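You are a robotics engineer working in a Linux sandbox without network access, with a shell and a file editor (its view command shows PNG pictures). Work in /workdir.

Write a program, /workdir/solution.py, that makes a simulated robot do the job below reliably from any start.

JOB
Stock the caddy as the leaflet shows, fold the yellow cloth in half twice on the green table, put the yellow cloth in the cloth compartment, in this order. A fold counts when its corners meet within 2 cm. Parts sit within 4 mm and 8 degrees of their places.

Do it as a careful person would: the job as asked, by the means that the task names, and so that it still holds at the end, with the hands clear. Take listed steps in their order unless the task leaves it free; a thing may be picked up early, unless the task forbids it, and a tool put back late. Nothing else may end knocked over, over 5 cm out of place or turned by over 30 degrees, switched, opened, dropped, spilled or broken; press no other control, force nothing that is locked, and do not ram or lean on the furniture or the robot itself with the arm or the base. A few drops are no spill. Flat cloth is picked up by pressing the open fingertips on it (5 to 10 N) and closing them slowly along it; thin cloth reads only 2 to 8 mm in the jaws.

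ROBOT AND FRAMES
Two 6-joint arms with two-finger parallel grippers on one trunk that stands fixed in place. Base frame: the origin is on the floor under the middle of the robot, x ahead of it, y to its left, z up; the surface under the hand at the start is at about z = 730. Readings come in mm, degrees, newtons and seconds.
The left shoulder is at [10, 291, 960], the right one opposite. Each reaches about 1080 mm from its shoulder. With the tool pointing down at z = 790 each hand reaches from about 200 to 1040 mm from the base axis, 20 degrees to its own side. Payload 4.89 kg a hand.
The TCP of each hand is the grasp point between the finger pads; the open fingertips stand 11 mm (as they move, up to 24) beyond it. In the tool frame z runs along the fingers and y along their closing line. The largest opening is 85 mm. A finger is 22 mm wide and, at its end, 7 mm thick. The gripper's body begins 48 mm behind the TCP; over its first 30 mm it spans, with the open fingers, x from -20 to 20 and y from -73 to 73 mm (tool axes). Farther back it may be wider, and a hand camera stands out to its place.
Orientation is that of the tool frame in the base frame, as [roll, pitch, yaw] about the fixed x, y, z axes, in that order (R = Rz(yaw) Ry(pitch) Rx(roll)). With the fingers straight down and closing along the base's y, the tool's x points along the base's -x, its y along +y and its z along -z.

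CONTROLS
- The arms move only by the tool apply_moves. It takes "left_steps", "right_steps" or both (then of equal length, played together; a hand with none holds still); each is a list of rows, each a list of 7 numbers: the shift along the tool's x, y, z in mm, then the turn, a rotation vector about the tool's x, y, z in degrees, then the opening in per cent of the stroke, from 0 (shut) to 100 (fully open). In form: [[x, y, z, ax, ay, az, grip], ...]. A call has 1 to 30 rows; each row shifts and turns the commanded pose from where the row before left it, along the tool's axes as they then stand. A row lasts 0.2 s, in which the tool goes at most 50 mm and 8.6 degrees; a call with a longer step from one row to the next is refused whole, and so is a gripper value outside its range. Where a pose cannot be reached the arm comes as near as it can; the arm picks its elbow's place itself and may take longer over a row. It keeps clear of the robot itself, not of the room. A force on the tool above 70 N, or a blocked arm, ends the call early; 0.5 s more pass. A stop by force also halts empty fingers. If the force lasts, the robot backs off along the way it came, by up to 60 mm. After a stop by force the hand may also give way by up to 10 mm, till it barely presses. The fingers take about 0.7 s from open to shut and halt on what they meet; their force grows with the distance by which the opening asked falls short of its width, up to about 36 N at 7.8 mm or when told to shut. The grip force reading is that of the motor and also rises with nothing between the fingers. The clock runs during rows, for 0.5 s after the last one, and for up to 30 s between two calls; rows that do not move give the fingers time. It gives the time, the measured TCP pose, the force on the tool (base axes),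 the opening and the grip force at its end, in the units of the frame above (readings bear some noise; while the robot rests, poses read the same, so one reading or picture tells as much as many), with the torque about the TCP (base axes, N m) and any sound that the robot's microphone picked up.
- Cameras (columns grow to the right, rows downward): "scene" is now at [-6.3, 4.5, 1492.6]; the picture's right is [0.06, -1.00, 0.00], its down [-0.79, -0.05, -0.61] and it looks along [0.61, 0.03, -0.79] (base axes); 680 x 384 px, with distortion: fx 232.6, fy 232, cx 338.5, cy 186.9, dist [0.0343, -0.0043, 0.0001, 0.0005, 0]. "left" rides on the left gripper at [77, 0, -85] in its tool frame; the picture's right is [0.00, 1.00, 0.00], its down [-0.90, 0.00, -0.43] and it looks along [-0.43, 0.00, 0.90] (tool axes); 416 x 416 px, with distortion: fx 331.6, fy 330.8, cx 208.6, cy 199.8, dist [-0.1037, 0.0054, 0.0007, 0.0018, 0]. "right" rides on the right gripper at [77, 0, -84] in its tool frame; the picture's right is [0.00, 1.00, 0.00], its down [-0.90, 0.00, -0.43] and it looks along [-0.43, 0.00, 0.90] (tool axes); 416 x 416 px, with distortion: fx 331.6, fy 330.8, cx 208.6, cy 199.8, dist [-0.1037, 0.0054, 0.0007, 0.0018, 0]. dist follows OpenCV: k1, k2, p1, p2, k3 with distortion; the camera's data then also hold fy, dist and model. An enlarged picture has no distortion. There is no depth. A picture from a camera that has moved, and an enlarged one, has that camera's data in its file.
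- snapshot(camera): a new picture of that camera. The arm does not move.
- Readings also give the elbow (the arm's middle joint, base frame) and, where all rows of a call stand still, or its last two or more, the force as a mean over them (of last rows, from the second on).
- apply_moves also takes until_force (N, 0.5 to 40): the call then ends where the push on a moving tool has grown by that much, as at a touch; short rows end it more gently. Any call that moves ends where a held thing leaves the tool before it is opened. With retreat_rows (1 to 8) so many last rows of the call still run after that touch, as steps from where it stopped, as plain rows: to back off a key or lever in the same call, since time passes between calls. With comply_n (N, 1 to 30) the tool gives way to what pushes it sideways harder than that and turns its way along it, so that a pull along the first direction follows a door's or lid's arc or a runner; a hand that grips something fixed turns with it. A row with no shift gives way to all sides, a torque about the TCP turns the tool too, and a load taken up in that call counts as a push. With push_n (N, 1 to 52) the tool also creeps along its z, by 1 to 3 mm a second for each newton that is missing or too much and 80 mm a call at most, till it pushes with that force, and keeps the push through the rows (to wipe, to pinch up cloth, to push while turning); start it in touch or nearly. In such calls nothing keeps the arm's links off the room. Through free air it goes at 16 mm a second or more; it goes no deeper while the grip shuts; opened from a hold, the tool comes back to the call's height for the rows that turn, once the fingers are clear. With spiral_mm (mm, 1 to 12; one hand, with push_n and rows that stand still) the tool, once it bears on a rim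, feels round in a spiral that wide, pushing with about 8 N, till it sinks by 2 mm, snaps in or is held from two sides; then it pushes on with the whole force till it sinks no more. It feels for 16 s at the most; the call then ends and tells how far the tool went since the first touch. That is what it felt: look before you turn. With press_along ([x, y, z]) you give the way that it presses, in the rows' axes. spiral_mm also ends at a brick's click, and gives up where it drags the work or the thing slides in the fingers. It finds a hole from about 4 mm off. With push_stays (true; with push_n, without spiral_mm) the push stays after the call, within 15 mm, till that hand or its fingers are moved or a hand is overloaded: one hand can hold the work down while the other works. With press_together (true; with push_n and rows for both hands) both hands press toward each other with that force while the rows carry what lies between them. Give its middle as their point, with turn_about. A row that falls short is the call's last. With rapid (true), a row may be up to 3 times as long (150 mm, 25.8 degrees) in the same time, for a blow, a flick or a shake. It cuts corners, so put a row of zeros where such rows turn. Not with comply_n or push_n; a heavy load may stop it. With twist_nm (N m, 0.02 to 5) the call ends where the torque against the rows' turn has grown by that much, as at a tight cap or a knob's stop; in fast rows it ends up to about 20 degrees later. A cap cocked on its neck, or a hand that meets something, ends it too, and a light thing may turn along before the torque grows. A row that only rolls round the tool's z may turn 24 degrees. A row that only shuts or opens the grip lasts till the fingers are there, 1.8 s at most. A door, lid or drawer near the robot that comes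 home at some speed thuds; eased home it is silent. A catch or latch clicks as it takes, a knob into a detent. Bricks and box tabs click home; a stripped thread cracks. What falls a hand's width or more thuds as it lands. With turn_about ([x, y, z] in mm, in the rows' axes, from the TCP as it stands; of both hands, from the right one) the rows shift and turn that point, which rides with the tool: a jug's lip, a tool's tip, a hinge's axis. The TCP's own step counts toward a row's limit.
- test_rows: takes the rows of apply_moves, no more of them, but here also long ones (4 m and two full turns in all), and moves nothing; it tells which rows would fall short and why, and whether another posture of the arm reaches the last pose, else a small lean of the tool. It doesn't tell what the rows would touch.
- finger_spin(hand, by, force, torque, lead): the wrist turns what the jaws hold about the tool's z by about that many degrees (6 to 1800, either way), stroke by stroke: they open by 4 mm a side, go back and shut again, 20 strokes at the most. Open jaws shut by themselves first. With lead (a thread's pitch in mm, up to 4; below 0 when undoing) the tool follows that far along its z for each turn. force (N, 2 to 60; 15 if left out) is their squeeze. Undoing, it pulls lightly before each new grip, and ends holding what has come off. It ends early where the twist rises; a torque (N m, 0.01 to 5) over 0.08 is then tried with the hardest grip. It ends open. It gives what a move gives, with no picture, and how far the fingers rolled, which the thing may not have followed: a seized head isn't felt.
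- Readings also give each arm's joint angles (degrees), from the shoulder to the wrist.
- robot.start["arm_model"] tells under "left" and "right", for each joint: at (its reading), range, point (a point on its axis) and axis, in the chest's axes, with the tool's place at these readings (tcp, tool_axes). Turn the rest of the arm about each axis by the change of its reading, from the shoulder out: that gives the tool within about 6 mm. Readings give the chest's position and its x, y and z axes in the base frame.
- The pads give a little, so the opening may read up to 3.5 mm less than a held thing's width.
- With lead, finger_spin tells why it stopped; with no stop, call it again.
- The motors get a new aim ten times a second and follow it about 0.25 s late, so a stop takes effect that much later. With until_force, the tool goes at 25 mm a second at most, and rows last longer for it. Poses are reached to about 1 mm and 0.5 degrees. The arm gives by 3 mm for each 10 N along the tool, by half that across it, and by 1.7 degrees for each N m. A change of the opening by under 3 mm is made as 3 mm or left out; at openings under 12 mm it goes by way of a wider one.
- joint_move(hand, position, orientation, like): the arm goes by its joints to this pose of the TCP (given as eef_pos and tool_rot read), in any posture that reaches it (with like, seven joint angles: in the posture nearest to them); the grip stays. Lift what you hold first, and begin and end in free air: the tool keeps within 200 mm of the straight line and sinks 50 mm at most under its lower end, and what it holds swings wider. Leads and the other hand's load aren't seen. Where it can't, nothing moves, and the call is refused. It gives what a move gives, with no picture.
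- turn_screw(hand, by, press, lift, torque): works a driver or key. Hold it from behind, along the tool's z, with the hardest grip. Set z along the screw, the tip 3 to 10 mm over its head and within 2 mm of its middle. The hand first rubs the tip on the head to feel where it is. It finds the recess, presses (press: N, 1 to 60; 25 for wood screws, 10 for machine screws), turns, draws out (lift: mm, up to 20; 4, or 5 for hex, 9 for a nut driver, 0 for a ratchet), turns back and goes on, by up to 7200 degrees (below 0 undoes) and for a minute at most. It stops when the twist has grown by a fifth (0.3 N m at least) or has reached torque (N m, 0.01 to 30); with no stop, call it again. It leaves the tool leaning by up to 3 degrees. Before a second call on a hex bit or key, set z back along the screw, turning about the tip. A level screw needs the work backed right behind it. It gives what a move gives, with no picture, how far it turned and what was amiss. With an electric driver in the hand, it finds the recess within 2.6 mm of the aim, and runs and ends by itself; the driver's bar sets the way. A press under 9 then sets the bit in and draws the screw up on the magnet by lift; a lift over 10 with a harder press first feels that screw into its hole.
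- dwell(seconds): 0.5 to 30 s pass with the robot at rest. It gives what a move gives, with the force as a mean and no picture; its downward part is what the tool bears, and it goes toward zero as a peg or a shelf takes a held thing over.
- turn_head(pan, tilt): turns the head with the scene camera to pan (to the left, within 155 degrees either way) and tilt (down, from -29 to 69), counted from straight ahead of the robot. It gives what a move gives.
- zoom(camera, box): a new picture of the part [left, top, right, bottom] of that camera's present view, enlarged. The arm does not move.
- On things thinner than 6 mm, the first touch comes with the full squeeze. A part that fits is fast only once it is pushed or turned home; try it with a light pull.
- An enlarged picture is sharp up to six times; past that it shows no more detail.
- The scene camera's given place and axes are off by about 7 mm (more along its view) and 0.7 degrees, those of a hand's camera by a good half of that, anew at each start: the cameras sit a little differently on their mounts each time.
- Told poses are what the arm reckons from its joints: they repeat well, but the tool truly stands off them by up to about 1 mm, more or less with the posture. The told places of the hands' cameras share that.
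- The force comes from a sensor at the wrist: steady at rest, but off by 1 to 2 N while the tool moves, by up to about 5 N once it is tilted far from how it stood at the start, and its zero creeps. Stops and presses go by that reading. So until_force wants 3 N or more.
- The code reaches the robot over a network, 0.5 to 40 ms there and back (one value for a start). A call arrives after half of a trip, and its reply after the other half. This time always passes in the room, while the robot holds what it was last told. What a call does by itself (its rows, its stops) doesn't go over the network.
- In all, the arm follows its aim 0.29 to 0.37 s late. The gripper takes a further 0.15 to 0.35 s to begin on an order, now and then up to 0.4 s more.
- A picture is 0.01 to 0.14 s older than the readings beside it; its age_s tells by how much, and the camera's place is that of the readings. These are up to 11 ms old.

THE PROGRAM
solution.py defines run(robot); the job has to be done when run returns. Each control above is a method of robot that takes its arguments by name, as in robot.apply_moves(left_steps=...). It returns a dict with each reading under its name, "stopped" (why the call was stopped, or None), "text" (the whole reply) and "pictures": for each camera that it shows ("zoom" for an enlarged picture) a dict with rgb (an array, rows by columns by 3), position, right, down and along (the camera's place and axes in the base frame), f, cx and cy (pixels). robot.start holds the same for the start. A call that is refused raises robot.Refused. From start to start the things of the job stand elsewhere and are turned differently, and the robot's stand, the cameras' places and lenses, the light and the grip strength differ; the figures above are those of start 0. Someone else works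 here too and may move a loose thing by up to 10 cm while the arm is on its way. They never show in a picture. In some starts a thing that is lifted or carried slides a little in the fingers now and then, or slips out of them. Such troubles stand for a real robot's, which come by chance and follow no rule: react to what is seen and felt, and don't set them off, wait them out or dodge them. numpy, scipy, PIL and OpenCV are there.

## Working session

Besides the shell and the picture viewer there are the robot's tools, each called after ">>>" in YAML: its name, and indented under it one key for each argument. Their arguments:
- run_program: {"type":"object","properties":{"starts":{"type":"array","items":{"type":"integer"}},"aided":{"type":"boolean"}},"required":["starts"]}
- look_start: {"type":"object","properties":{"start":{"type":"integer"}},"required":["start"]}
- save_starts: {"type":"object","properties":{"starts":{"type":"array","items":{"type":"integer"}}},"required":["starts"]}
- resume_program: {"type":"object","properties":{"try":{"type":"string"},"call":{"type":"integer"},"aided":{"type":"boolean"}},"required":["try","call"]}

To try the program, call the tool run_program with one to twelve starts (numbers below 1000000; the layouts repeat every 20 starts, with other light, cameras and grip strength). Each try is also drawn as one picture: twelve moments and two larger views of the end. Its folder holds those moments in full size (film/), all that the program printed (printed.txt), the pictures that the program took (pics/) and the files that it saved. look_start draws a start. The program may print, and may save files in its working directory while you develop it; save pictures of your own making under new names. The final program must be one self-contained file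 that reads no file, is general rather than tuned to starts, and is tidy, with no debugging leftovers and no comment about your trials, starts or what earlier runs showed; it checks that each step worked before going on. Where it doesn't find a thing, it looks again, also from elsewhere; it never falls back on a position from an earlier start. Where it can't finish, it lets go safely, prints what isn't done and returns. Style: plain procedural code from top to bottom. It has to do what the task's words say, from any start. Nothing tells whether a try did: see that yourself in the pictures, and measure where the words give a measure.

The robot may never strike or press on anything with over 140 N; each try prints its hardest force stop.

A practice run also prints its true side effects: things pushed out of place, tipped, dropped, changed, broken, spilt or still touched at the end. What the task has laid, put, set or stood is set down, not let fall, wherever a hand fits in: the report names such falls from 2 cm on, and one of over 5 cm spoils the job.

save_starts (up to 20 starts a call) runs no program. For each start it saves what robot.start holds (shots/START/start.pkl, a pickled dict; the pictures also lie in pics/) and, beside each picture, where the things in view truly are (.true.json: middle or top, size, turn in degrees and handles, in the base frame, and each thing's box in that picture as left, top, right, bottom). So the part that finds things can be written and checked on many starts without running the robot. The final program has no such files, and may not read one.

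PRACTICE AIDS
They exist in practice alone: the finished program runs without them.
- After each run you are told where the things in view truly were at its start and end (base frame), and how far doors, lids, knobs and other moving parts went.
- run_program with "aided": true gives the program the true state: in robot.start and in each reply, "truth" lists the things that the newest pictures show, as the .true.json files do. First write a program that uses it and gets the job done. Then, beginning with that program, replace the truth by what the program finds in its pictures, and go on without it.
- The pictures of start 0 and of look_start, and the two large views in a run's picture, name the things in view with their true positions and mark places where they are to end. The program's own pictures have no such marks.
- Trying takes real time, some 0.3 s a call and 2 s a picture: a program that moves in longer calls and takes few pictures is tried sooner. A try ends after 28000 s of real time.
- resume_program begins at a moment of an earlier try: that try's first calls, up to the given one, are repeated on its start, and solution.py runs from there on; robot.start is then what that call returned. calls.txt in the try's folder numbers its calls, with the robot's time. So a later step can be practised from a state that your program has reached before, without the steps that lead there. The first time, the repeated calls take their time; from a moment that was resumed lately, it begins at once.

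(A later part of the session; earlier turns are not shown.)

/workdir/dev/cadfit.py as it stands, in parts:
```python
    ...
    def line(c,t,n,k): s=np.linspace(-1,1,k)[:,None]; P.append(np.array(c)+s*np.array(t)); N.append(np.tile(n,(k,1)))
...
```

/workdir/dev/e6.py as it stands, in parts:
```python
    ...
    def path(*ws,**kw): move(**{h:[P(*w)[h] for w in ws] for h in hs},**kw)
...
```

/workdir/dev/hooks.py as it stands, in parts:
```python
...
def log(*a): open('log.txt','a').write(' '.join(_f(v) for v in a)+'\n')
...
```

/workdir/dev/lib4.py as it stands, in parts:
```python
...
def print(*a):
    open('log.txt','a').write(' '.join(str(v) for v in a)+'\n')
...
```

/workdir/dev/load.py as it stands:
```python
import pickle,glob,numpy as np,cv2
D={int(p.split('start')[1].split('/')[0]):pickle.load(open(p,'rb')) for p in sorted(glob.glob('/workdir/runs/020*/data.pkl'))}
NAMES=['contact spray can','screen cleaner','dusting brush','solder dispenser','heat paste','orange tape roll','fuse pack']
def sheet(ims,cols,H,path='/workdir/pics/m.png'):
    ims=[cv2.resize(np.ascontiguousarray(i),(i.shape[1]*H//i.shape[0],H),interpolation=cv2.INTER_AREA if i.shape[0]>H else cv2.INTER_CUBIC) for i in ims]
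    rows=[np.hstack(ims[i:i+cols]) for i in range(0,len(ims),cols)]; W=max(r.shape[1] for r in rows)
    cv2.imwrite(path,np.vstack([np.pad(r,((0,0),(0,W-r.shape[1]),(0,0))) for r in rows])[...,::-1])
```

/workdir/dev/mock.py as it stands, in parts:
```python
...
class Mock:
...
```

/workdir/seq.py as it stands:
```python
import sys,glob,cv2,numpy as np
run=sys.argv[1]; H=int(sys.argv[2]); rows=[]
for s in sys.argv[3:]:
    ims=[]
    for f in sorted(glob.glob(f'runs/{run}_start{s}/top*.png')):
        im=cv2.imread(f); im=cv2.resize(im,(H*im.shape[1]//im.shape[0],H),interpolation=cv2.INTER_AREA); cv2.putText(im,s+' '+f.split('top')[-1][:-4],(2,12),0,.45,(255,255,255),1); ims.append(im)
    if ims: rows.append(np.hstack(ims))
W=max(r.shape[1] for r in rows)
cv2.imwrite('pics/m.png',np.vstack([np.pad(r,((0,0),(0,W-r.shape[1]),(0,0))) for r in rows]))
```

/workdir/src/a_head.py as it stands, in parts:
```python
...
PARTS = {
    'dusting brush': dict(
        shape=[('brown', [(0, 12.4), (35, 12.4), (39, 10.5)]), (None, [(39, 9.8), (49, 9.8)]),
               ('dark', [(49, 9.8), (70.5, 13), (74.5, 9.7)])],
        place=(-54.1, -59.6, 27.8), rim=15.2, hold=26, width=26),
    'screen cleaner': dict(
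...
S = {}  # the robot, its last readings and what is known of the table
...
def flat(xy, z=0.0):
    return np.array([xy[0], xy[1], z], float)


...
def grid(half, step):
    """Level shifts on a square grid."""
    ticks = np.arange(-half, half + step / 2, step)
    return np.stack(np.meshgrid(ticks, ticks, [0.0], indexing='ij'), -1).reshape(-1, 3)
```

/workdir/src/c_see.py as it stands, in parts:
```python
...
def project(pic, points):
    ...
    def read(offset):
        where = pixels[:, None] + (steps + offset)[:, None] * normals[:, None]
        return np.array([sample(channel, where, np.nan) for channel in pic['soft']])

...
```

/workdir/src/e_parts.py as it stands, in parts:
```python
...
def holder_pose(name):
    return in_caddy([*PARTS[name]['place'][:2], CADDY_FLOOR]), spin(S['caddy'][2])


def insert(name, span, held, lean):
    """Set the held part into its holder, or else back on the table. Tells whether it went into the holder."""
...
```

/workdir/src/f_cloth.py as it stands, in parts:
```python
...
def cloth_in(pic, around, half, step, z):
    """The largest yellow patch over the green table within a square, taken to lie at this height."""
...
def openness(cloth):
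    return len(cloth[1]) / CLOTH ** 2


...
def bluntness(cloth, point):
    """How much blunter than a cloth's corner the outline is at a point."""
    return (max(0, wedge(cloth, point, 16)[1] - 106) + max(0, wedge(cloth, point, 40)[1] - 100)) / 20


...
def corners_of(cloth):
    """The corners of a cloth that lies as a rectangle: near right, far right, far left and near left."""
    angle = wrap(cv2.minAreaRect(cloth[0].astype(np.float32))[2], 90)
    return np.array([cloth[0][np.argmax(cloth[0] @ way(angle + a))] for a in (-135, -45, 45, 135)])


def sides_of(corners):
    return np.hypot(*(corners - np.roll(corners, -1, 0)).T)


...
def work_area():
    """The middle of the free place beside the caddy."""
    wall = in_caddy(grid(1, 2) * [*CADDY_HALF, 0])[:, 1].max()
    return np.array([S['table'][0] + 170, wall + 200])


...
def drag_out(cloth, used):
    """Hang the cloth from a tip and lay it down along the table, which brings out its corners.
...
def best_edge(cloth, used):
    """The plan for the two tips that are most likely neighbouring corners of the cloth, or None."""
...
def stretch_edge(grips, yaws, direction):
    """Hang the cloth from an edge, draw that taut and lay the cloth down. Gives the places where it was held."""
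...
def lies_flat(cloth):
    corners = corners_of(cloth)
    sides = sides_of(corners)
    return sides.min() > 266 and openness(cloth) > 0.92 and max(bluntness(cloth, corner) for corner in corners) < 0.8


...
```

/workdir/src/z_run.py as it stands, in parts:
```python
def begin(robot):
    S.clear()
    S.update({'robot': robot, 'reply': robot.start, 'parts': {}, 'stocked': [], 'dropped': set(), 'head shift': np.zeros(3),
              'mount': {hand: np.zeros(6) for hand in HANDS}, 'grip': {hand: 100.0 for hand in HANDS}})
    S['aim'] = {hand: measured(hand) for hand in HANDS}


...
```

```bash
cd /workdir; cat > dev/tcl.py <<'E'
import sys,glob,json,cv2,numpy as np,time,os
sys.path.insert(0,'/workdir/dev'); from mock import *
from load import sheet
G={}; exec(''.join(open(f).read() for f in sorted(glob.glob('/workdir/src/*.py'))),G); globals().update(G)
def world(s):
    m=Mock(s,[]); begin(m); T={t['name']:t for t in m.T}; c=T['grey caddy']['centre']
    S['caddy']=np.array([c[0],c[1],0.]); S['table']=(c[0]-195,c[1]-394,c[1]+730); S['leaflet']=(np.array([c[0]+194,c[1]+100,730.]),0)
    for n in PARTS: S['parts'][n]=holder_pose(n)
    return m
def load(p):
    c={k:np.array(v) if isinstance(v,list) else v for k,v in json.load(open(p[:-3]+'json')).items()}; c['rgb']=cv2.imread(p)[...,::-1].copy(); return c
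if __name__=='__main__':
  ims=[]
  for s in (0,1,3,4,13):
    world(s); used=[]
    for p in sorted(glob.glob(f'/workdir/runs/009_start{s}/pics/*left.png'))[1:8]:
        pic=load(p); t0=time.time(); c=cloth_in(pic,work_area(),330,1,2)
        if not c: continue
        t1=time.time(); plan=best_edge(c,used); t2=time.time()
        m=c[1].mean(0).round(); pts=flat(m,732)+grid(230,1).reshape(461,461,3)[::-1,::-1]
        u=project(pic,pts).astype(np.float32); im=cv2.remap(pic['rgb'],u[...,0],u[...,1],cv2.INTER_LINEAR)
        px=lambda q:(int(230-(q[1]-m[1])),int(230-(q[0]-m[0])))
        for q in c[0]: cv2.circle(im,px(q),0,(255,0,255),1)
        if plan:
            for h,(q,R,sh) in plan[0].items(): cv2.line(im,px(q+R[:2,1]*22),px(q-R[:2,1]*22),(255,0,0),4); cv2.line(im,px(q),px(q+R[:2,0]*70),(0,0,255),2)
        used=stretch_edge(*plan) if plan else drag_out(c,used)
        C=corners_of(c); print(s,round(openness(c),2),sides_of(C).round(),[round(bluntness(c,q),1) for q in C],lies_flat(c),bool(plan),len(used),round(t1-t0,1),round(t2-t1,1))
        ims.append(im)
  sheet(ims,7,200)
E
python3 dev/tcl.py
```

```text
0 0.29 [ 64. 164. 144. 185.] [0.0, 2.7, 4.7, 0.0] False False 1 0.2 0.0
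0 0.35 [ 15. 345.  38. 346.] [0.0, 1.3, 0.0, 4.9] False True 2 0.2 0.2
0 0.35 [ 13. 339.  26. 339.] [0.0, 0.5, 2.4, 4.1] False False 1 0.2 0.0
0 0.32 [ 13. 312. 132. 279.] [0.0, 1.8, 0.0, 1.9] False True 2 0.2 0.4
0 0.61 [242. 204. 260. 168.] [4.0, 0.0, 0.0, 0.0] False True 2 0.2 0.1
0 0.7 [239. 216. 242. 244.] [0.0, 7.1, 0.0, 0.0] False True 2 0.2 0.1
0 0.45 [274. 123. 249. 104.] [0.0, 4.0, 0.0, 2.5] False False 1 0.2 0.0
1 0.2 [ 99. 132. 140. 111.] [5.8, 0.0, 1.2, 0.0] False False 1 0.2 0.0
1 0.45 [181. 366.   4. 270.] [2.6, 0.0, 0.0, 0.0] False False 1 0.2 0.2
1 0.42 [ 54. 268. 173. 320.] [5.7, 0.0, 4.2, 0.7] False True 2 0.2 0.1
1 0.7 [256. 266. 178. 267.] [0.6, 0.0, 0.0, 0.5] False True 2 0.2 0.2
1 0.89 [263. 256. 260. 267.] [0.0, 0.2, 3.4, 0.0] False True 2 0.2 0.1
1 0.9 [265. 261. 256. 265.] [0.3, 0.0, 0.3, 3.8] False True 2 0.2 0.1
1 0.86 [255. 245. 262. 262.] [3.8, 0.0, 0.0, 0.3] False True 2 0.2 0.2
3 0.28 [ 69. 141. 176. 193.] [0.8, 6.5, 0.6, 0.0] False False 1 0.2 0.0
3 0.36 [  1. 282. 109. 270.] [0.0, 0.0, 0.3, 3.7] False True 2 0.2 0.2
3 0.46 [159. 320. 212. 118.] [2.2, 1.1, 3.4, 1.2] False False 1 0.2 0.1
3 0.46 [161. 321. 213. 116.] [1.4, 1.3, 3.8, 0.8] False True 2 0.2 0.2
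3 0.46 [161. 320. 212. 117.] [1.4, 1.3, 3.2, 1.5] False False 1 0.2 0.0
3 0.47 [161. 320. 208. 118.] [1.5, 1.1, 3.9, 2.8] False True 2 0.2 0.2
3 0.46 [159. 321. 212. 118.] [1.9, 1.2, 3.4, 1.4] False False 1 0.2 0.1
4 0.21 [125. 125. 138. 113.] [6.2, 0.0, 2.3, 0.3] False False 1 0.2 0.0
4 0.5 [  2. 327.  87. 383.] [0.0, 0.0, 4.5, 0.4] False True 2 0.2 0.3
4 0.75 [259. 273. 199. 252.] [0.0, 0.8, 0.0, 0.0] False True 2 0.2 0.1
4 0.81 [228. 257. 247. 274.] [0.0, 0.0, 0.0, 2.6] False True 2 0.2 0.2
4 0.77 [269. 228. 243. 256.] [3.0, 0.0, 3.1, 0.0] False True 2 0.2 0.2
4 0.65 [258. 206. 250. 184.] [3.0, 0.0, 1.0, 0.0] False True 2 0.2 0.2
4 0.7 [271. 211. 256. 191.] [2.9, 0.0, 0.0, 1.1] False True 2 0.2 0.1
13 0.2 [107. 163. 147.  92.] [5.6, 1.2, 0.7, 0.0] False False 1 0.2 0.0
13 0.32 [  2. 353. 137. 280.] [0.0, 0.0, 1.6, 0.1] False True 2 0.2 0.2
13 0.52 [227. 227. 162. 278.] [0.0, 1.6, 0.0, 0.0] False True 2 0.2 0.1
13 0.6 [254. 240. 145. 279.] [0.0, 0.0, 2.4, 0.0] False True 2 0.2 0.1
13 0.69 [259. 265. 262. 181.] [3.0, 0.0, 0.0, 0.0] False True 2 0.2 0.2
13 0.51 [265. 126. 268. 185.] [0.0, 0.3, 0.3, 0.0] False True 2 0.2 0.1
13 0.52 [189. 284. 100. 272.] [0.1, 1.1, 0.0, 0.4] False True 2 0.2 0.3
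```

View /workdir/pics/m.png

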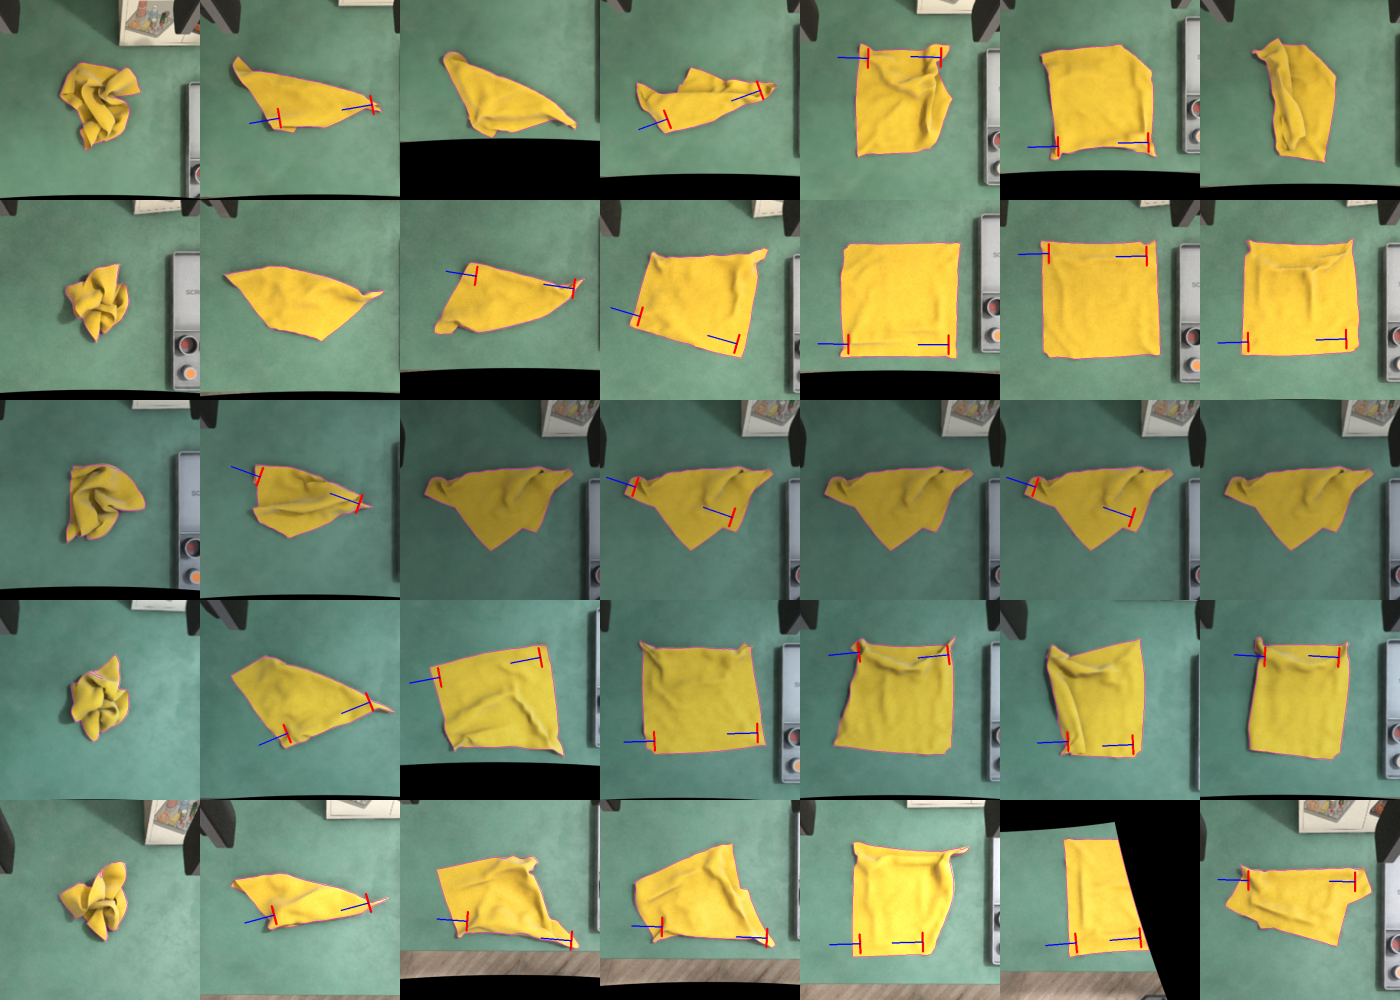

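>>> run_program:
  starts: [0,1,3,4,11,13]
  aided: true

```text
start 0: the program ran to its end; ended at 312 s after 126 calls; force stops 0; side effects: none; picture: runs/024_start0/film.png
truly, at the start (base frame, mm): contact spray can middle [747.0, -401.0, 778.0], turned 171.0 degrees; screen cleaner middle [442.0, -277.0, 775.0], turned 162.0 degrees; dusting brush middle [653.0, -380.0, 768.0], turned -91.0 degrees; solder dispenser middle [745.0, -260.0, 761.0], turned 87.0 degrees; heat paste middle [655.0, -486.0, 749.0], turned -60.0 degrees; orange tape roll middle [615.0, -293.0, 739.0], turned 176.0 degrees; fuse pack middle [599.0, -402.0, 745.0], turned 14.0 degrees; yellow cloth middle [707.0, 153.0, 746.0], its own corners [[601.0, 190.0, 735.0], [647.0, 145.0, 733.0], [738.0, 56.0, 731.0], [735.0, 212.0, 755.0]], 32% lying open; green table top [748.0, 28.0, 730.0], turned -90.0 degrees; cloth compartment top [669.0, -140.0, 736.0], turned -90.0 degrees; grey caddy middle [603.0, -140.0, 744.0], turned -90.0 degrees; folded blue t-shirt middle [638.0, -752.0, 759.0], turned -89.0 degrees
truly, at the end (base frame, mm): contact spray can middle [747.0, -401.0, 778.0], turned 171.0 degrees; screen cleaner middle [442.0, -277.0, 775.0], turned 162.0 degrees; dusting brush middle [653.0, -380.0, 768.0], turned -91.0 degrees; solder dispenser middle [745.0, -260.0, 761.0], turned 87.0 degrees; heat paste middle [655.0, -486.0, 749.0], turned -60.0 degrees; orange tape roll middle [615.0, -293.0, 739.0], turned 176.0 degrees; fuse pack middle [599.0, -402.0, 745.0], turned 14.0 degrees; yellow cloth middle [559.0, 169.0, 733.0], its own corners [[680.0, 320.0, 733.0], [462.0, 276.0, 735.0], [435.0, 18.0, 742.0], [688.0, 63.0, 749.0]],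 91% lying open; green table top [748.0, 28.0, 730.0], turned -90.0 degrees; cloth compartment top [669.0, -140.0, 736.0], turned -90.0 degrees; grey caddy middle [603.0, -140.0, 744.0], turned -90.0 degrees

start 1: the program ran to its end; ended at 289 s after 128 calls; force stops 0; side effects: none; picture: runs/024_start1/film.png
truly, at the start (base frame, mm): contact spray can middle [537.0, -349.0, 778.0], turned 21.0 degrees; screen cleaner middle [703.0, -366.0, 775.0], turned -22.0 degrees; dusting brush middle [649.0, -239.0, 768.0], turned 165.0 degrees; solder dispenser middle [774.0, -432.0, 761.0], turned 26.0 degrees; heat paste middle [706.0, -239.0, 749.0], turned 78.0 degrees; orange tape roll middle [632.0, -403.0, 739.0], turned -75.0 degrees; fuse pack middle [786.0, -234.0, 745.0], turned -59.0 degrees; yellow cloth middle [697.0, 168.0, 752.0], its own corners [[603.0, 175.0, 740.0], [665.0, 158.0, 730.0], [784.0, 118.0, 731.0], [667.0, 207.0, 732.0]], 20% lying open; green table top [798.0, 77.0, 730.0], turned -90.0 degrees; cloth compartment top [719.0, -90.0, 736.0], turned -90.0 degrees; grey caddy middle [653.0, -90.0, 744.0], turned -90.0 degrees
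truly, at the end (base frame, mm): contact spray can middle [537.0, -349.0, 778.0], turned 21.0 degrees; screen cleaner middle [703.0, -366.0, 775.0], turned -22.0 degrees; dusting brush middle [649.0, -239.0, 768.0], turned 165.0 degrees; solder dispenser middle [774.0, -432.0, 761.0], turned 26.0 degrees; heat paste middle [706.0, -239.0, 749.0], turned 78.0 degrees; orange tape roll middle [632.0, -403.0, 739.0], turned -75.0 degrees; fuse pack middle [786.0, -234.0, 745.0], turned -59.0 degrees; yellow cloth middle [594.0, 211.0, 733.0], its own corners [[515.0, 72.0, 731.0], [728.0, 89.0, 731.0], [715.0, 355.0, 735.0], [469.0, 324.0, 731.0]], 87% lying open; green table top [798.0, 77.0, 730.0], turned -90.0 degrees; cloth compartment top [719.0, -90.0, 736.0], turned -90.0 degrees; grey caddy middle [653.0, -90.0, 744.0], turned -90.0 degrees

start 3: the program ran to its end; ended at 324 s after 122 calls; force stops 0; side effects: none; picture: runs/024_start3/film.png
truly, at the start (base frame, mm): contact spray can middle [926.0, -363.0, 778.0], turned 41.0 degrees; screen cleaner middle [646.0, -278.0, 775.0], turned -167.0 degrees; dusting brush middle [552.0, -340.0, 768.0], turned 93.0 degrees; solder dispenser middle [641.0, -413.0, 761.0], turned 41.0 degrees; heat paste middle [857.0, -160.0, 749.0], turned 9.0 degrees; orange tape roll middle [805.0, -426.0, 739.0], turned 127.0 degrees; fuse pack middle [724.0, -302.0, 745.0], turned -2.0 degrees; yellow cloth middle [696.0, 179.0, 746.0], its own corners [[607.0, 249.0, 735.0], [641.0, 184.0, 731.0], [723.0, 81.0, 731.0], [770.0, 237.0, 736.0]], 29% lying open; green table top [798.0, 77.0, 730.0], turned -90.0 degrees; cloth compartment top [719.0, -90.0, 736.0], turned -90.0 degrees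; grey caddy middle [653.0, -90.0, 744.0], turned -90.0 degrees
truly, at the end (base frame, mm): contact spray can middle [926.0, -363.0, 778.0], turned 41.0 degrees; screen cleaner middle [646.0, -278.0, 775.0], turned -167.0 degrees; dusting brush middle [552.0, -340.0, 768.0], turned 93.0 degrees; solder dispenser middle [641.0, -413.0, 761.0], turned 41.0 degrees; heat paste middle [857.0, -160.0, 749.0], turned 9.0 degrees; orange tape roll middle [805.0, -426.0, 739.0], turned 127.0 degrees; fuse pack middle [724.0, -302.0, 745.0], turned -2.0 degrees; yellow cloth middle [623.0, 201.0, 737.0], its own corners [[584.0, 362.0, 741.0], [718.0, 239.0, 731.0], [652.0, 20.0, 743.0], [715.0, 263.0, 731.0]], 42% lying open; green table top [798.0, 77.0, 730.0], turned -90.0 degrees; cloth compartment top [719.0, -90.0, 736.0], turned -90.0 degrees; grey caddy middle [653.0, -90.0, 744.0], turned -90.0 degrees

start 4: the program ran to its end; ended at 322 s after 123 calls; force stops 0; side effects: none; picture: runs/024_start4/film.png
truly, at the start (base frame, mm): contact spray can middle [622.0, -284.0, 778.0], turned 38.0 degrees; screen cleaner middle [518.0, -470.0, 775.0], turned 66.0 degrees; dusting brush middle [764.0, -387.0, 768.0], turned 63.0 degrees; solder dispenser middle [619.0, -477.0, 761.0], turned -106.0 degrees; heat paste middle [634.0, -412.0, 749.0], turned -118.0 degrees; orange tape roll middle [701.0, -469.0, 739.0], turned 102.0 degrees; fuse pack middle [860.0, -151.0, 745.0], turned -73.0 degrees; yellow cloth middle [724.0, 212.0, 750.0], its own corners [[631.0, 226.0, 732.0], [696.0, 205.0, 731.0], [835.0, 177.0, 731.0], [705.0, 236.0, 737.0]], 22% lying open; green table top [798.0, 28.0, 730.0], turned -90.0 degrees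; cloth compartment top [719.0, -140.0, 736.0], turned -90.0 degrees; grey caddy middle [653.0, -140.0, 744.0], turned -90.0 degrees
truly, at the end (base frame, mm): contact spray can middle [622.0, -284.0, 778.0], turned 38.0 degrees; screen cleaner middle [518.0, -470.0, 775.0], turned 66.0 degrees; dusting brush middle [764.0, -387.0, 768.0], turned 63.0 degrees; solder dispenser middle [619.0, -477.0, 761.0], turned -106.0 degrees; heat paste middle [634.0, -412.0, 749.0], turned -118.0 degrees; orange tape roll middle [701.0, -469.0, 739.0], turned 102.0 degrees; fuse pack middle [860.0, -151.0, 745.0], turned -73.0 degrees; yellow cloth middle [751.0, 169.0, 735.0], its own corners [[782.0, 14.0, 731.0], [754.0, 238.0, 736.0], [673.0, 333.0, 746.0], [653.0, 103.0, 738.0]], 65% lying open; green table top [798.0, 28.0, 730.0], turned -90.0 degrees; cloth compartment top [719.0, -140.0, 736.0], turned -90.0 degrees; grey caddy middle [653.0, -140.0, 744.0], turned -90.0 degrees

start 11: the program ran to its end; ended at 299 s after 137 calls; force stops 2, the hardest at 70 N; side effects: none; picture: runs/024_start11/film.png
truly, at the start (base frame, mm): contact spray can middle [720.0, -187.0, 778.0], turned 178.0 degrees; screen cleaner middle [635.0, -388.0, 775.0], turned -154.0 degrees; dusting brush middle [791.0, -225.0, 768.0], turned 110.0 degrees; solder dispenser middle [547.0, -234.0, 761.0], turned 74.0 degrees; heat paste middle [492.0, -269.0, 749.0], turned -49.0 degrees; orange tape roll middle [490.0, -379.0, 739.0], turned 105.0 degrees; fuse pack middle [658.0, -212.0, 745.0], turned -158.0 degrees; yellow cloth middle [625.0, 322.0, 746.0], its own corners [[528.0, 359.0, 733.0], [579.0, 323.0, 731.0], [692.0, 241.0, 731.0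], [642.0, 381.0, 734.0]], 24% lying open; green table top [698.0, 127.0, 730.0], turned -90.0 degrees; cloth compartment top [619.0, -40.0, 736.0], turned -90.0 degrees; grey caddy middle [553.0, -40.0, 744.0], turned -90.0 degrees; leaflet middle [843.0, 78.0, 863.0], turned -91.0 degrees
truly, at the end (base frame, mm): contact spray can middle [720.0, -187.0, 778.0], turned 178.0 degrees; screen cleaner middle [635.0, -388.0, 775.0], turned -154.0 degrees; dusting brush middle [791.0, -225.0, 768.0], turned 110.0 degrees; solder dispenser middle [547.0, -234.0, 761.0], turned 74.0 degrees; heat paste middle [492.0, -269.0, 749.0], turned -49.0 degrees; orange tape roll middle [490.0, -379.0, 739.0], turned 105.0 degrees; fuse pack middle [658.0, -212.0, 745.0], turned -158.0 degrees; yellow cloth middle [599.0, 241.0, 732.0], its own corners [[474.0, 98.0, 731.0], [462.0, 369.0, 731.0], [679.0, 381.0, 731.0], [739.0, 115.0, 733.0]], 91% lying open; green table top [698.0, 127.0, 730.0], turned -90.0 degrees; cloth compartment top [619.0, -40.0, 736.0], turned -90.0 degrees; folded blue t-shirt middle [588.0, -652.0, 759.0], turned -89.0 degrees; folded blue t-shirt middle [584.0, -662.0, 739.0], turned -91.0 degrees

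start 13: the program ran to its end; ended at 308 s after 134 calls; force stops 0; side effects: none; picture: runs/024_start13/film.png
truly, at the start (base frame, mm): contact spray can middle [788.0, -204.0, 778.0], turned -46.0 degrees; screen cleaner middle [734.0, -298.0, 775.0], turned 81.0 degrees; dusting brush middle [797.0, -120.0, 768.0], turned -13.0 degrees; solder dispenser middle [937.0, -167.0, 761.0], turned -3.0 degrees; heat paste middle [873.0, -221.0, 749.0], turned -175.0 degrees; orange tape roll middle [875.0, -129.0, 739.0], turned 7.0 degrees; fuse pack middle [593.0, -260.0, 745.0], turned -180.0 degrees; yellow cloth middle [821.0, 394.0, 751.0], its own corners [[732.0, 382.0, 735.0], [785.0, 374.0, 730.0], [914.0, 369.0, 731.0], [783.0, 452.0, 731.0]], 20% lying open; green table top [898.0, 177.0, 730.0], turned -90.0 degrees; cloth compartment top [819.0, 10.0, 736.0], turned -90.0 degrees; grey caddy middle [753.0, 10.0, 744.0], turned -90.0 degrees; folded blue t-shirt middle [788.0, -602.0, 759.0], turned -89.0 degrees; folded blue t-shirt middle [784.0, -612.0, 739.0], turned -91.0 degrees
truly, at the end (base frame, mm): contact spray can middle [788.0, -204.0, 778.0], turned -46.0 degrees; screen cleaner middle [734.0, -298.0, 775.0], turned 81.0 degrees; dusting brush middle [797.0, -120.0, 768.0], turned -13.0 degrees; solder dispenser middle [937.0, -167.0, 761.0], turned -3.0 degrees; heat paste middle [873.0, -221.0, 749.0], turned -175.0 degrees; orange tape roll middle [875.0, -129.0, 739.0], turned 7.0 degrees; fuse pack middle [593.0, -260.0, 745.0], turned -180.0 degrees; yellow cloth middle [750.0, 297.0, 735.0], its own corners [[663.0, 166.0, 731.0], [825.0, 186.0, 735.0], [836.0, 437.0, 731.0], [675.0, 379.0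, 731.0]], 72% lying open; green table top [898.0, 177.0, 730.0], turned -90.0 degrees; cloth compartment top [819.0, 10.0, 736.0], turned -90.0 degrees
```

```bash
cd /workdir; cat > cl.sh <<'E'
#!/bin/bash
# cl.sh run starts...
r=$1; shift
for s in "$@"; do echo "== $s"; grep -E "^(LOOK|PINCH|FLAT|FOLD|STOW|NOTE)|STOP.*(block|left the|70)" runs/${r}_start$s/log.txt | sed -E 's/\.[0-9]\b//g' | cut -c1-150; done
python3 seq.py $r ${H:-180} "$@"
E
chmod +x cl.sh; ./cl.sh 024 0 1 3 4 11 13
```

```text
== 0
LOOK 1 run t 49 open 0.30 sides [64 168 144 188] blunt [0.00 2 3 0.00] gaps (64 127 158 137 192 113)
PINCH drag_out True (l [621 179] 1 36)
LOOK 2 run t 76 open 0.45 sides [44 321 87 287] blunt [1.36 0.00 0.00 1] gaps (231 91 196 184 317 111)
PINCH stretch_edge True (l [663 148] 2 36) (r [591 15] 2 35)
LOOK 3 run t 113 open 0.63 sides [265 212 257 158] blunt [2 2 3 0.00] gaps (236 118 252 195 352 180)
PINCH drag_out True (l [760 40] 2 6)
LOOK 4 run t 151 open 0.30 sides [21 358 118 273] blunt [1.01 0.65 0.00 3] gaps (265 93 166 194 358 73)
PINCH stretch_edge True (l [575 278] 4 8) (r [601 32] 2 36)
LOOK 5 run t 195 open 0.33 sides [14 357 118 283] blunt [1.44 0.00 0.00 1.38] gaps (258 103 170 193 360 75)
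PINCH drag_out True (l [508 355] 2 36)
LOOK 6 run t 230 open 0.46 sides [32 358 11 343] blunt [5 0.00 0.05 0.59] gaps (255 221 208 215 352 46)
PINCH stretch_edge True (l [548 190] 3 13) (r [609 27] 8 36)
LOOK 7 run t 272 open 0.47 sides [381 8 383 5] blunt [0.00 0.59 0.00 0.00] gaps (252 250 237 226 385 34)
PINCH stretch_edge True (l [450 259] 8 35) (r [426 31] 8 31)
LOOK 8 run t 312 open 0.89 sides [261 267 237 275] blunt [0.00 0.71 0.65 1.01] gaps (222 260 257 258 389 311)
== 1
LOOK 1 run t 49 open 0.20 sides [98 132 139 111] blunt [5 0.00 1.26 0.00] gaps (65 126 147 72 190 49)
PINCH drag_out True (l [627 176] 1 27)
LOOK 2 run t 83 open 0.34 sides [62 327 63 272] blunt [4 0.68 0.00 1] gaps (179 178 205 121 321 69)
PINCH stretch_edge True (l [569 291] 6 21) (r [644 91] 2 27)
LOOK 3 run t 120 open 0.49 sides [247 269 21 373] blunt [0.54 2 0.00 4] gaps (251 271 209 227 391 80)
PINCH stretch_edge True (l [490 361] 8 26) (r [610 162] 2 27)
LOOK 4 run t 150 open 0.78 sides [232 278 236 249] blunt [0.09 0.00 0.00 2] gaps (209 268 214 251 358 310)
PINCH stretch_edge True (l [599 280] 8 24) (r [595 66] 2 27)
LOOK 5 run t 182 open 0.85 sides [249 263 235 268] blunt [1.32 0.95 1.12 2] gaps (254 267 251 257 375 352)
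PINCH stretch_edge True (l [697 341] 2 27) (r [704 114] 2 27)
LOOK 6 run t 219 open 0.88 sides [262 259 224 269] blunt [1.12 0.19 0.62 3] gaps (265 261 227 250 377 330)
PINCH stretch_edge True (l [798 316] 2 27) (r [799 93] 2 27)
LOOK 7 run t 254 open 0.81 sides [238 251 224 269] blunt [1.21 0.37 0.90 0.71] gaps (243 253 227 271 362 342)
PINCH stretch_edge True (l [619 305] 2 27) (r [614 72] 2 27)
LOOK 8 run t 289 open 0.85 sides [236 264 248 270] blunt [0.30 0.10 0.00 2] gaps (214 266 248 256 347 350)
== 3
LOOK 1 run t 50 open 0.27 sides [83 123 171 189] blunt [0.83 6 0.66 0.00] gaps (73 132 163 163 204 140)
PINCH drag_out True (l [629 235] 2 27)
LOOK 2 run t 83 open 0.41 sides [199 218 36 308] blunt [0.38 6 0.45 2] gaps (194 173 212 194 307 43)
PINCH stretch_edge True (l [692 241] 2 3) (r [623 86] 3 5)
LOOK 3 run t 130 open 0.43 sides [343 31 355 8] blunt [1.12 0.68 1 0.00] gaps (247 236 265 220 360 39)
PINCH drag_out True (l [572 293] 2 26)
LOOK 4 run t 162 open 0.31 sides [37 263 111 314] blunt [4 0.00 5 2] gaps (132 194 243 94 324 52)
PINCH stretch_edge True (l [601 334] 3 4) (r [659 77] 2 27)
LOOK 5 run t 210 open 0.23 sides [27 360 12 372] blunt [0.00 2 1.35 0.00] gaps (196 184 239 176 370 65)
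PINCH drag_out True (l [482 357] 2 27)
LOOK 6 run t 246 open 0.36 sides [28 327 13 324] blunt [2 1 1.48 0.00] gaps (118 193 202 97 295 65)
PINCH stretch_edge True (l [553 346] 2 27) (r [658 72] 1 27)
LOOK 7 run t 289 open 0.43 sides [83 191 224 333] blunt [3 6 4 0.00] gaps (257 225 253 217 346 48)
PINCH drag_out True (l [502 351] 2 27)
LOOK 8 run t 324 open 0.39 sides [22 349 61 323] blunt [1 0.77 0.00 2] gaps (182 229 251 165 349 24)
== 4
LOOK 1 run t 47 open 0.21 sides [126 124 137 111] blunt [6 0.00 2 0.47] gaps (68 142 143 75 210 33)
PINCH drag_out True (l [811 183] 2 40)
LOOK 2 run t 74 open 0.32 sides [9 365 32 350] blunt [0.00 0.00 0.12 3] gaps (125 267 228 157 376 40)
PINCH stretch_edge True (l [691 290] 3 10) (r [650 39] 2 41)
LOOK 3 run t 116 open 0.31 sides [11 363 22 361] blunt [0.00 1.32 1 4] gaps (126 264 228 159 379 36)
PINCH drag_out True (l [709 356] 2 41)
LOOK 4 run t 150 open 0.32 sides [39 310 5 324] blunt [0.61 2 0.00 0.00] gaps (156 172 129 139 267 103)
PINCH stretch_edge True (l [620 229] 2 41) (r [656 37] 5 20)
LOOK 5 run t 183 open 0.38 sides [185 246 13 326] blunt [0.56 0.62 2 0.00] gaps (197 251 122 163 278 159)
PINCH stretch_edge True (l [522 340] 2 42) (r [517 87] 2 41)
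LOOK 6 run t 248 open 0.40 sides [51 333 16 336] blunt [0.14 1 3 1.08] gaps (219 248 187 187 328 78)
PINCH drag_out True (l [458 -31] 3 8)
LOOK 7 run t 288 open 0.43 sides [9 261 166 346] blunt [0.00 0.00 1 1] gaps (242 110 155 192 344 76)
PINCH stretch_edge True (l [690 269] 2 41) (r [640 47] 2 41)
LOOK 8 run t 322 open 0.63 sides [201 266 164 237] blunt [3 2 1 1] gaps (226 125 231 157 337 169)
== 11
LOOK 1 run t 45 open 0.21 sides [104 164 148 108] blunt [5 0.30 2 0.00] gaps (62 140 149 116 202 86)
PINCH drag_out True (l [547 346] 1 35)
LOOK 2 run t 81 open 0.36 sides [37 299 46 286] blunt [1.16 0.45 0.00 3] gaps (133 186 167 202 296 72)
PINCH stretch_edge True (l [462 332] 1 35) (r [531 122] 8 34)
LOOK 3 run t 116 open 0.41 sides [209 257 47 284] blunt [0.21 0.83 0.00 4] gaps (139 233 257 197 318 71)
#56 126 appl slide_fingers:1176 (l [382 348 754] F [0.20 -0.80 1] w 2 gf 4) (r [526 177 755] F [0.10 -0.20 0.90] w 2 gf 6) STOP 9 (left hand): the for
PINCH stretch_edge True (l [382 347] 2 4) (r [533 184] 1 35)
LOOK 4 run t 153 open 0.86 sides [270 264 249 266] blunt [0.09 0.29 0.00 0.38] gaps (268 248 265 272 381 363)
PINCH stretch_edge True (l [504 359] 1 35) (r [483 130] 1 35)
LOOK 5 run t 191 open 0.86 sides [264 272 223 275] blunt [0.46 0.12 0.00 0.00] gaps (264 213 273 268 386 330)
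PINCH stretch_edge True (l [592 390] 1 35) (r [609 154] 1 35)
LOOK 6 run t 224 open 0.93 sides [262 270 264 266] blunt [0.22 0.19 0.05 0.22] gaps (270 267 273 263 386 373)
PINCH stretch_edge True (l [504 366] 1 35) (r [491 136] 1 34)
#115 251 appl press:1166 (l [410 368 755] F [-0.10 -0.20 0.50] w 1 gf 35) (r [411 136 755] F [0.50 0.10 1] w 1 gf 35) STOP 2 (left hand): the force on
LOOK 7 run t 264 open 0.92 sides [262 269 266 260] blunt [0.68 0.32 0.09 0.00] gaps (263 271 273 265 384 373)
PINCH stretch_edge True (l [597 389] 1 35) (r [612 156] 1 35)
LOOK 8 run t 299 open 0.87 sides [263 267 242 268] blunt [0.44 0.13 0.00 0.18] gaps (271 217 273 266 349 376)
== 13
LOOK 1 run t 48 open 0.19 sides [101 161 145 90] blunt [5 1.01 0.52 0.00] gaps (54 129 155 87 183 78)
PINCH drag_out True (l [755 389] 1 36)
LOOK 2 run t 74 open 0.35 sides [2 364 4 365] blunt [0.00 0.00 0.00 0.00] gaps (254 141 197 199 372 61)
PINCH stretch_edge True (l [694 345] 2 4) (r [746 191] 2 36)
LOOK 3 run t 115 open 0.71 sides [244 207 274 197] blunt [0.00 3 0.00 2] gaps (191 210 231 197 363 198)
PINCH stretch_edge True (l [580 380] 2 4) (r [596 219] 2 36)
LOOK 4 run t 153 open 0.65 sides [209 201 249 226] blunt [0.00 1 0.00 6] gaps (185 178 217 206 349 170)
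PINCH stretch_edge True (l [809 429] 2 36) (r [770 268] 2 36)
LOOK 5 run t 186 open 0.55 sides [202 213 183 208] blunt [4 1 0.41 3] gaps (132 195 175 146 255 197)
PINCH stretch_edge True (l [797 380] 3 6) (r [809 206] 2 35)
LOOK 6 run t 231 open 0.62 sides [197 217 195 229] blunt [0.00 1 0.00 6] gaps (184 203 164 195 296 227)
PINCH stretch_edge True (l [668 321] 2 36) (r [686 156] 2 4)
LOOK 7 run t 270 open 0.68 sides [169 256 208 265] blunt [0.00 0.57 1.05 3] gaps (151 244 207 204 317 250)
PINCH stretch_edge True (l [773 440] 6 28) (r [738 222] 7 21)
LOOK 8 run t 308 open 0.70 sides [187 259 188 270] blunt [0.30 0.00 0.74 4] gaps (163 251 171 213 322 244)
```

View /workdir/pics/m.png

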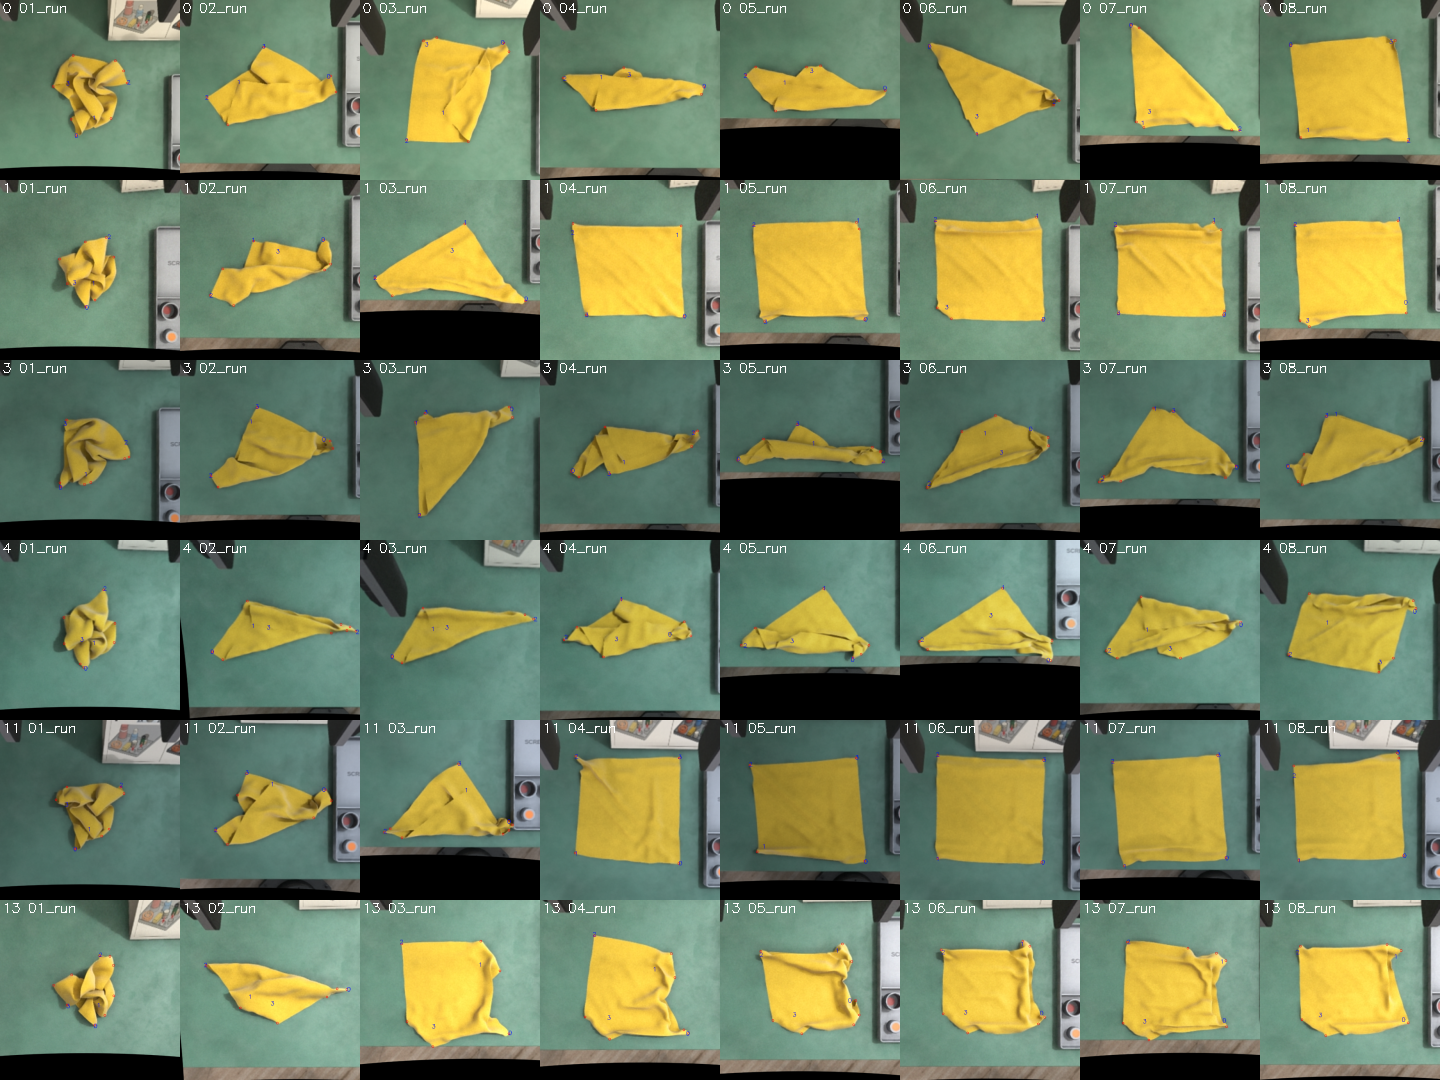

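```bash
cd /workdir; grep -n "" runs/024_start11/log.txt | sed -n '/#51 /,/#70 /p' | cut -d: -f2- | sed -E 's/ gf [0-9]+//g' | cut -c1-230; grep -E -A3 "^#11[3-5] " runs/024_start11/log.txt | cut -c1-230; grep -E "^ *(56|115)\b" runs/024_start11/calls.txt | cut -c1-600
```

```text
#51 116.1 appl look_down:1068 (l [552.4 252.2 1119.3] F [0.30 -0.10 0.90] w 85.1) (r [479.4 -380.8 1032.0] F [0.20 0.00 -0.30] w 85.1)
#52 None snap snapshot:305
LOOK 3 run t 116.1 open 0.41 sides [209.8 257.6 47.4 284.7] blunt [0.21 0.83 0.00 4.8] gaps (139 233 257 197 318 71)
#53 121.6 appl pinch:1189 (l [382.5 348.8 777.0] F [-0.30 0.20 0.20] w 44.0) (r [533.4 183.4 776.4] F [0.10 0.00 -0.10] w 44.0)
#54 123.0 appl press:1166 (l [382.8 349.0 752.7] F [0.50 0.30 0.90] w 44.0) (r [533.4 183.6 753.2] F [-0.10 -0.30 1.7] w 44.0)
#55 124.0 appl press:1166 (l [382.9 349.0 751.9] F [-0.20 0.10 5.4] w 44.0) (r [533.4 183.6 753.1] F [-1.00 -0.60 4.3] w 44.0)
#56 126.4 appl slide_fingers:1176 (l [382.9 348.9 754.3] F [0.20 -0.80 1.6] w 2.2) (r [526.9 177.7 755.5] F [0.10 -0.20 0.90] w 2.2) STOP 9 (left hand): the force on the tool passed its limit at 70 N (th
     TEXT stops so far: 1, the hardest at 70 N
#57 132.4 appl pinch:1195 (l [383.0 349.0 754.2] F [0.20 -0.60 3.2] w 2.2) (r [526.9 177.7 755.5] F [0.00 -0.70 0.00] w 1.9)
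     TEXT stops so far: 1, the hardest at 70 N
PINCH stretch_edge True (l [382.6 347.4] 2.2 4) (r [533.8 184.4] 1.9 35)
#58 135.1 appl carry_cloth:1212 (l [379.9 361.3 1022.1] F [0.90 -0.30 -0.20] w 2.2) (r [380.6 142.6 1021.3] F [0.10 0.20 -0.20] w 1.9)
     TEXT stops so far: 1, the hardest at 70 N
#59 136.9 appl stretch_edge:1316 (l [381.0 376.6 1021.7] F [0.00 -0.20 -0.10] w 2.2) (r [380.2 128.3 1021.7] F [0.00 0.70 0.20] w 1.9) STOP 6 (right hand): the force on the tool changed by as much as was a
     TEXT stops so far: 1, the hardest at 70 N
#60 140.9 appl carry_cloth:1212 (l [686.1 376.3 767.4] F [-0.10 -0.30 0.70] w 2.2) (r [685.1 129.0 765.3] F [0.40 0.20 0.30] w 1.9)
     TEXT stops so far: 1, the hardest at 70 N
#61 141.8 appl press:1166 (l [686.2 376.1 758.9] F [0.30 -0.40 0.10] w 2.2) (r [685.2 129.1 757.0] F [0.20 -0.20 0.40] w 1.9)
     TEXT stops so far: 1, the hardest at 70 N
#62 142.8 appl press:1166 (l [686.3 375.9 756.6] F [0.20 -0.80 1.30] w 2.2) (r [685.2 129.2 755.2] F [-0.40 0.10 2.4] w 1.9)
     TEXT stops so far: 1, the hardest at 70 N
#63 143.8 appl press:1166 (l [686.1 375.8 755.4] F [-0.50 -0.80 4.5] w 2.2) (r [685.1 129.2 755.2] F [-0.60 -0.70 4.2] w 1.9)
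     TEXT stops so far: 1, the hardest at 70 N
#64 146.6 appl slide_fingers:1176 (l [708.2 376.4 749.9] F [0.10 0.00 -0.10] w 56.2) (r [706.2 128.8 750.8] F [-1.40 0.10 3.2] w 56.2)
     TEXT stops so far: 1, the hardest at 70 N
#65 148.2 appl let_go:1200 (l [707.5 376.0 821.3] F [1.20 -0.50 0.20] w 45.1) (r [707.1 129.0 818.6] F [0.20 0.00 -1.00] w 45.5)
     TEXT stops so far: 1, the hardest at 70 N
#66 153.0 appl look_down:1068 (l [550.8 252.1 1120.1] F [0.30 0.10 0.30] w 85.1) (r [480.1 -379.6 1031.3] F [0.30 0.30 0.00] w 85.1)
     TEXT stops so far: 1, the hardest at 70 N
#67 None snap snapshot:305
LOOK 4 run t 153.0 open 0.86 sides [270.0 264.1 249.0 266.4] blunt [0.09 0.29 0.00 0.38] gaps (268 248 265 272 381 363)
#68 159.3 appl pinch:1189 (l [505.7 360.5 777.8] F [-0.20 -0.40 0.20] w 44.0) (r [483.0 130.2 777.0] F [0.10 0.00 0.20] w 44.0)
     TEXT stops so far: 1, the hardest at 70 N
#69 160.7 appl press:1166 (l [505.6 360.7 753.3] F [0.80 -0.30 1.20] w 44.0) (r [482.8 130.3 753.4] F [-0.20 -0.10 0.80] w 44.0)
     TEXT stops so far: 1, the hardest at 70 N
#70 161.7 appl press:1166 (l [505.6 360.7 753.0] F [0.10 0.00 4.5] w 44.4) (r [482.8 130.3 753.2] F [-0.40 -1.10 3.9] w 44.0)
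#113 249.2 appl press:1166 (l [410.5 368.2 755.7] F [0.90 -0.10 1.00] w 1.9 gf 35) (r [412.0 136.6 755.3] F [-1.7 -1.20 6.2] w 1.9 gf 35)
     TEXT stops so far: 1, the hardest at 70 N
#114 250.2 appl press:1166 (l [410.7 368.7 755.5] F [-3.5 -2.5 -6.7] w 1.9 gf 35) (r [411.8 136.5 755.4] F [0.30 0.30 1.9] w 1.9 gf 36)
     TEXT stops so far: 1, the hardest at 70 N
#115 251.1 appl press:1166 (l [410.7 368.2 755.6] F [-0.10 -0.20 0.50] w 1.9 gf 35) (r [411.9 136.7 755.5] F [0.50 0.10 1.5] w 1.9 gf 35) STOP 2 (left hand): the force on the tool passed its limit at 70 N (th
     TEXT stops so far: 2, the hardest at 70 N
#116 252.1 appl press:1166 (l [411.8 368.1 755.1] F [-12.0 -4.8 51.9] w 1.9 gf 35) (r [412.1 136.9 755.2] F [0.20 -1.20 6.3] w 1.9 gf 35)
     TEXT stops so far: 2, the hardest at 70 N
56 126.4 s apply_moves
115 251.1 s apply_moves
```

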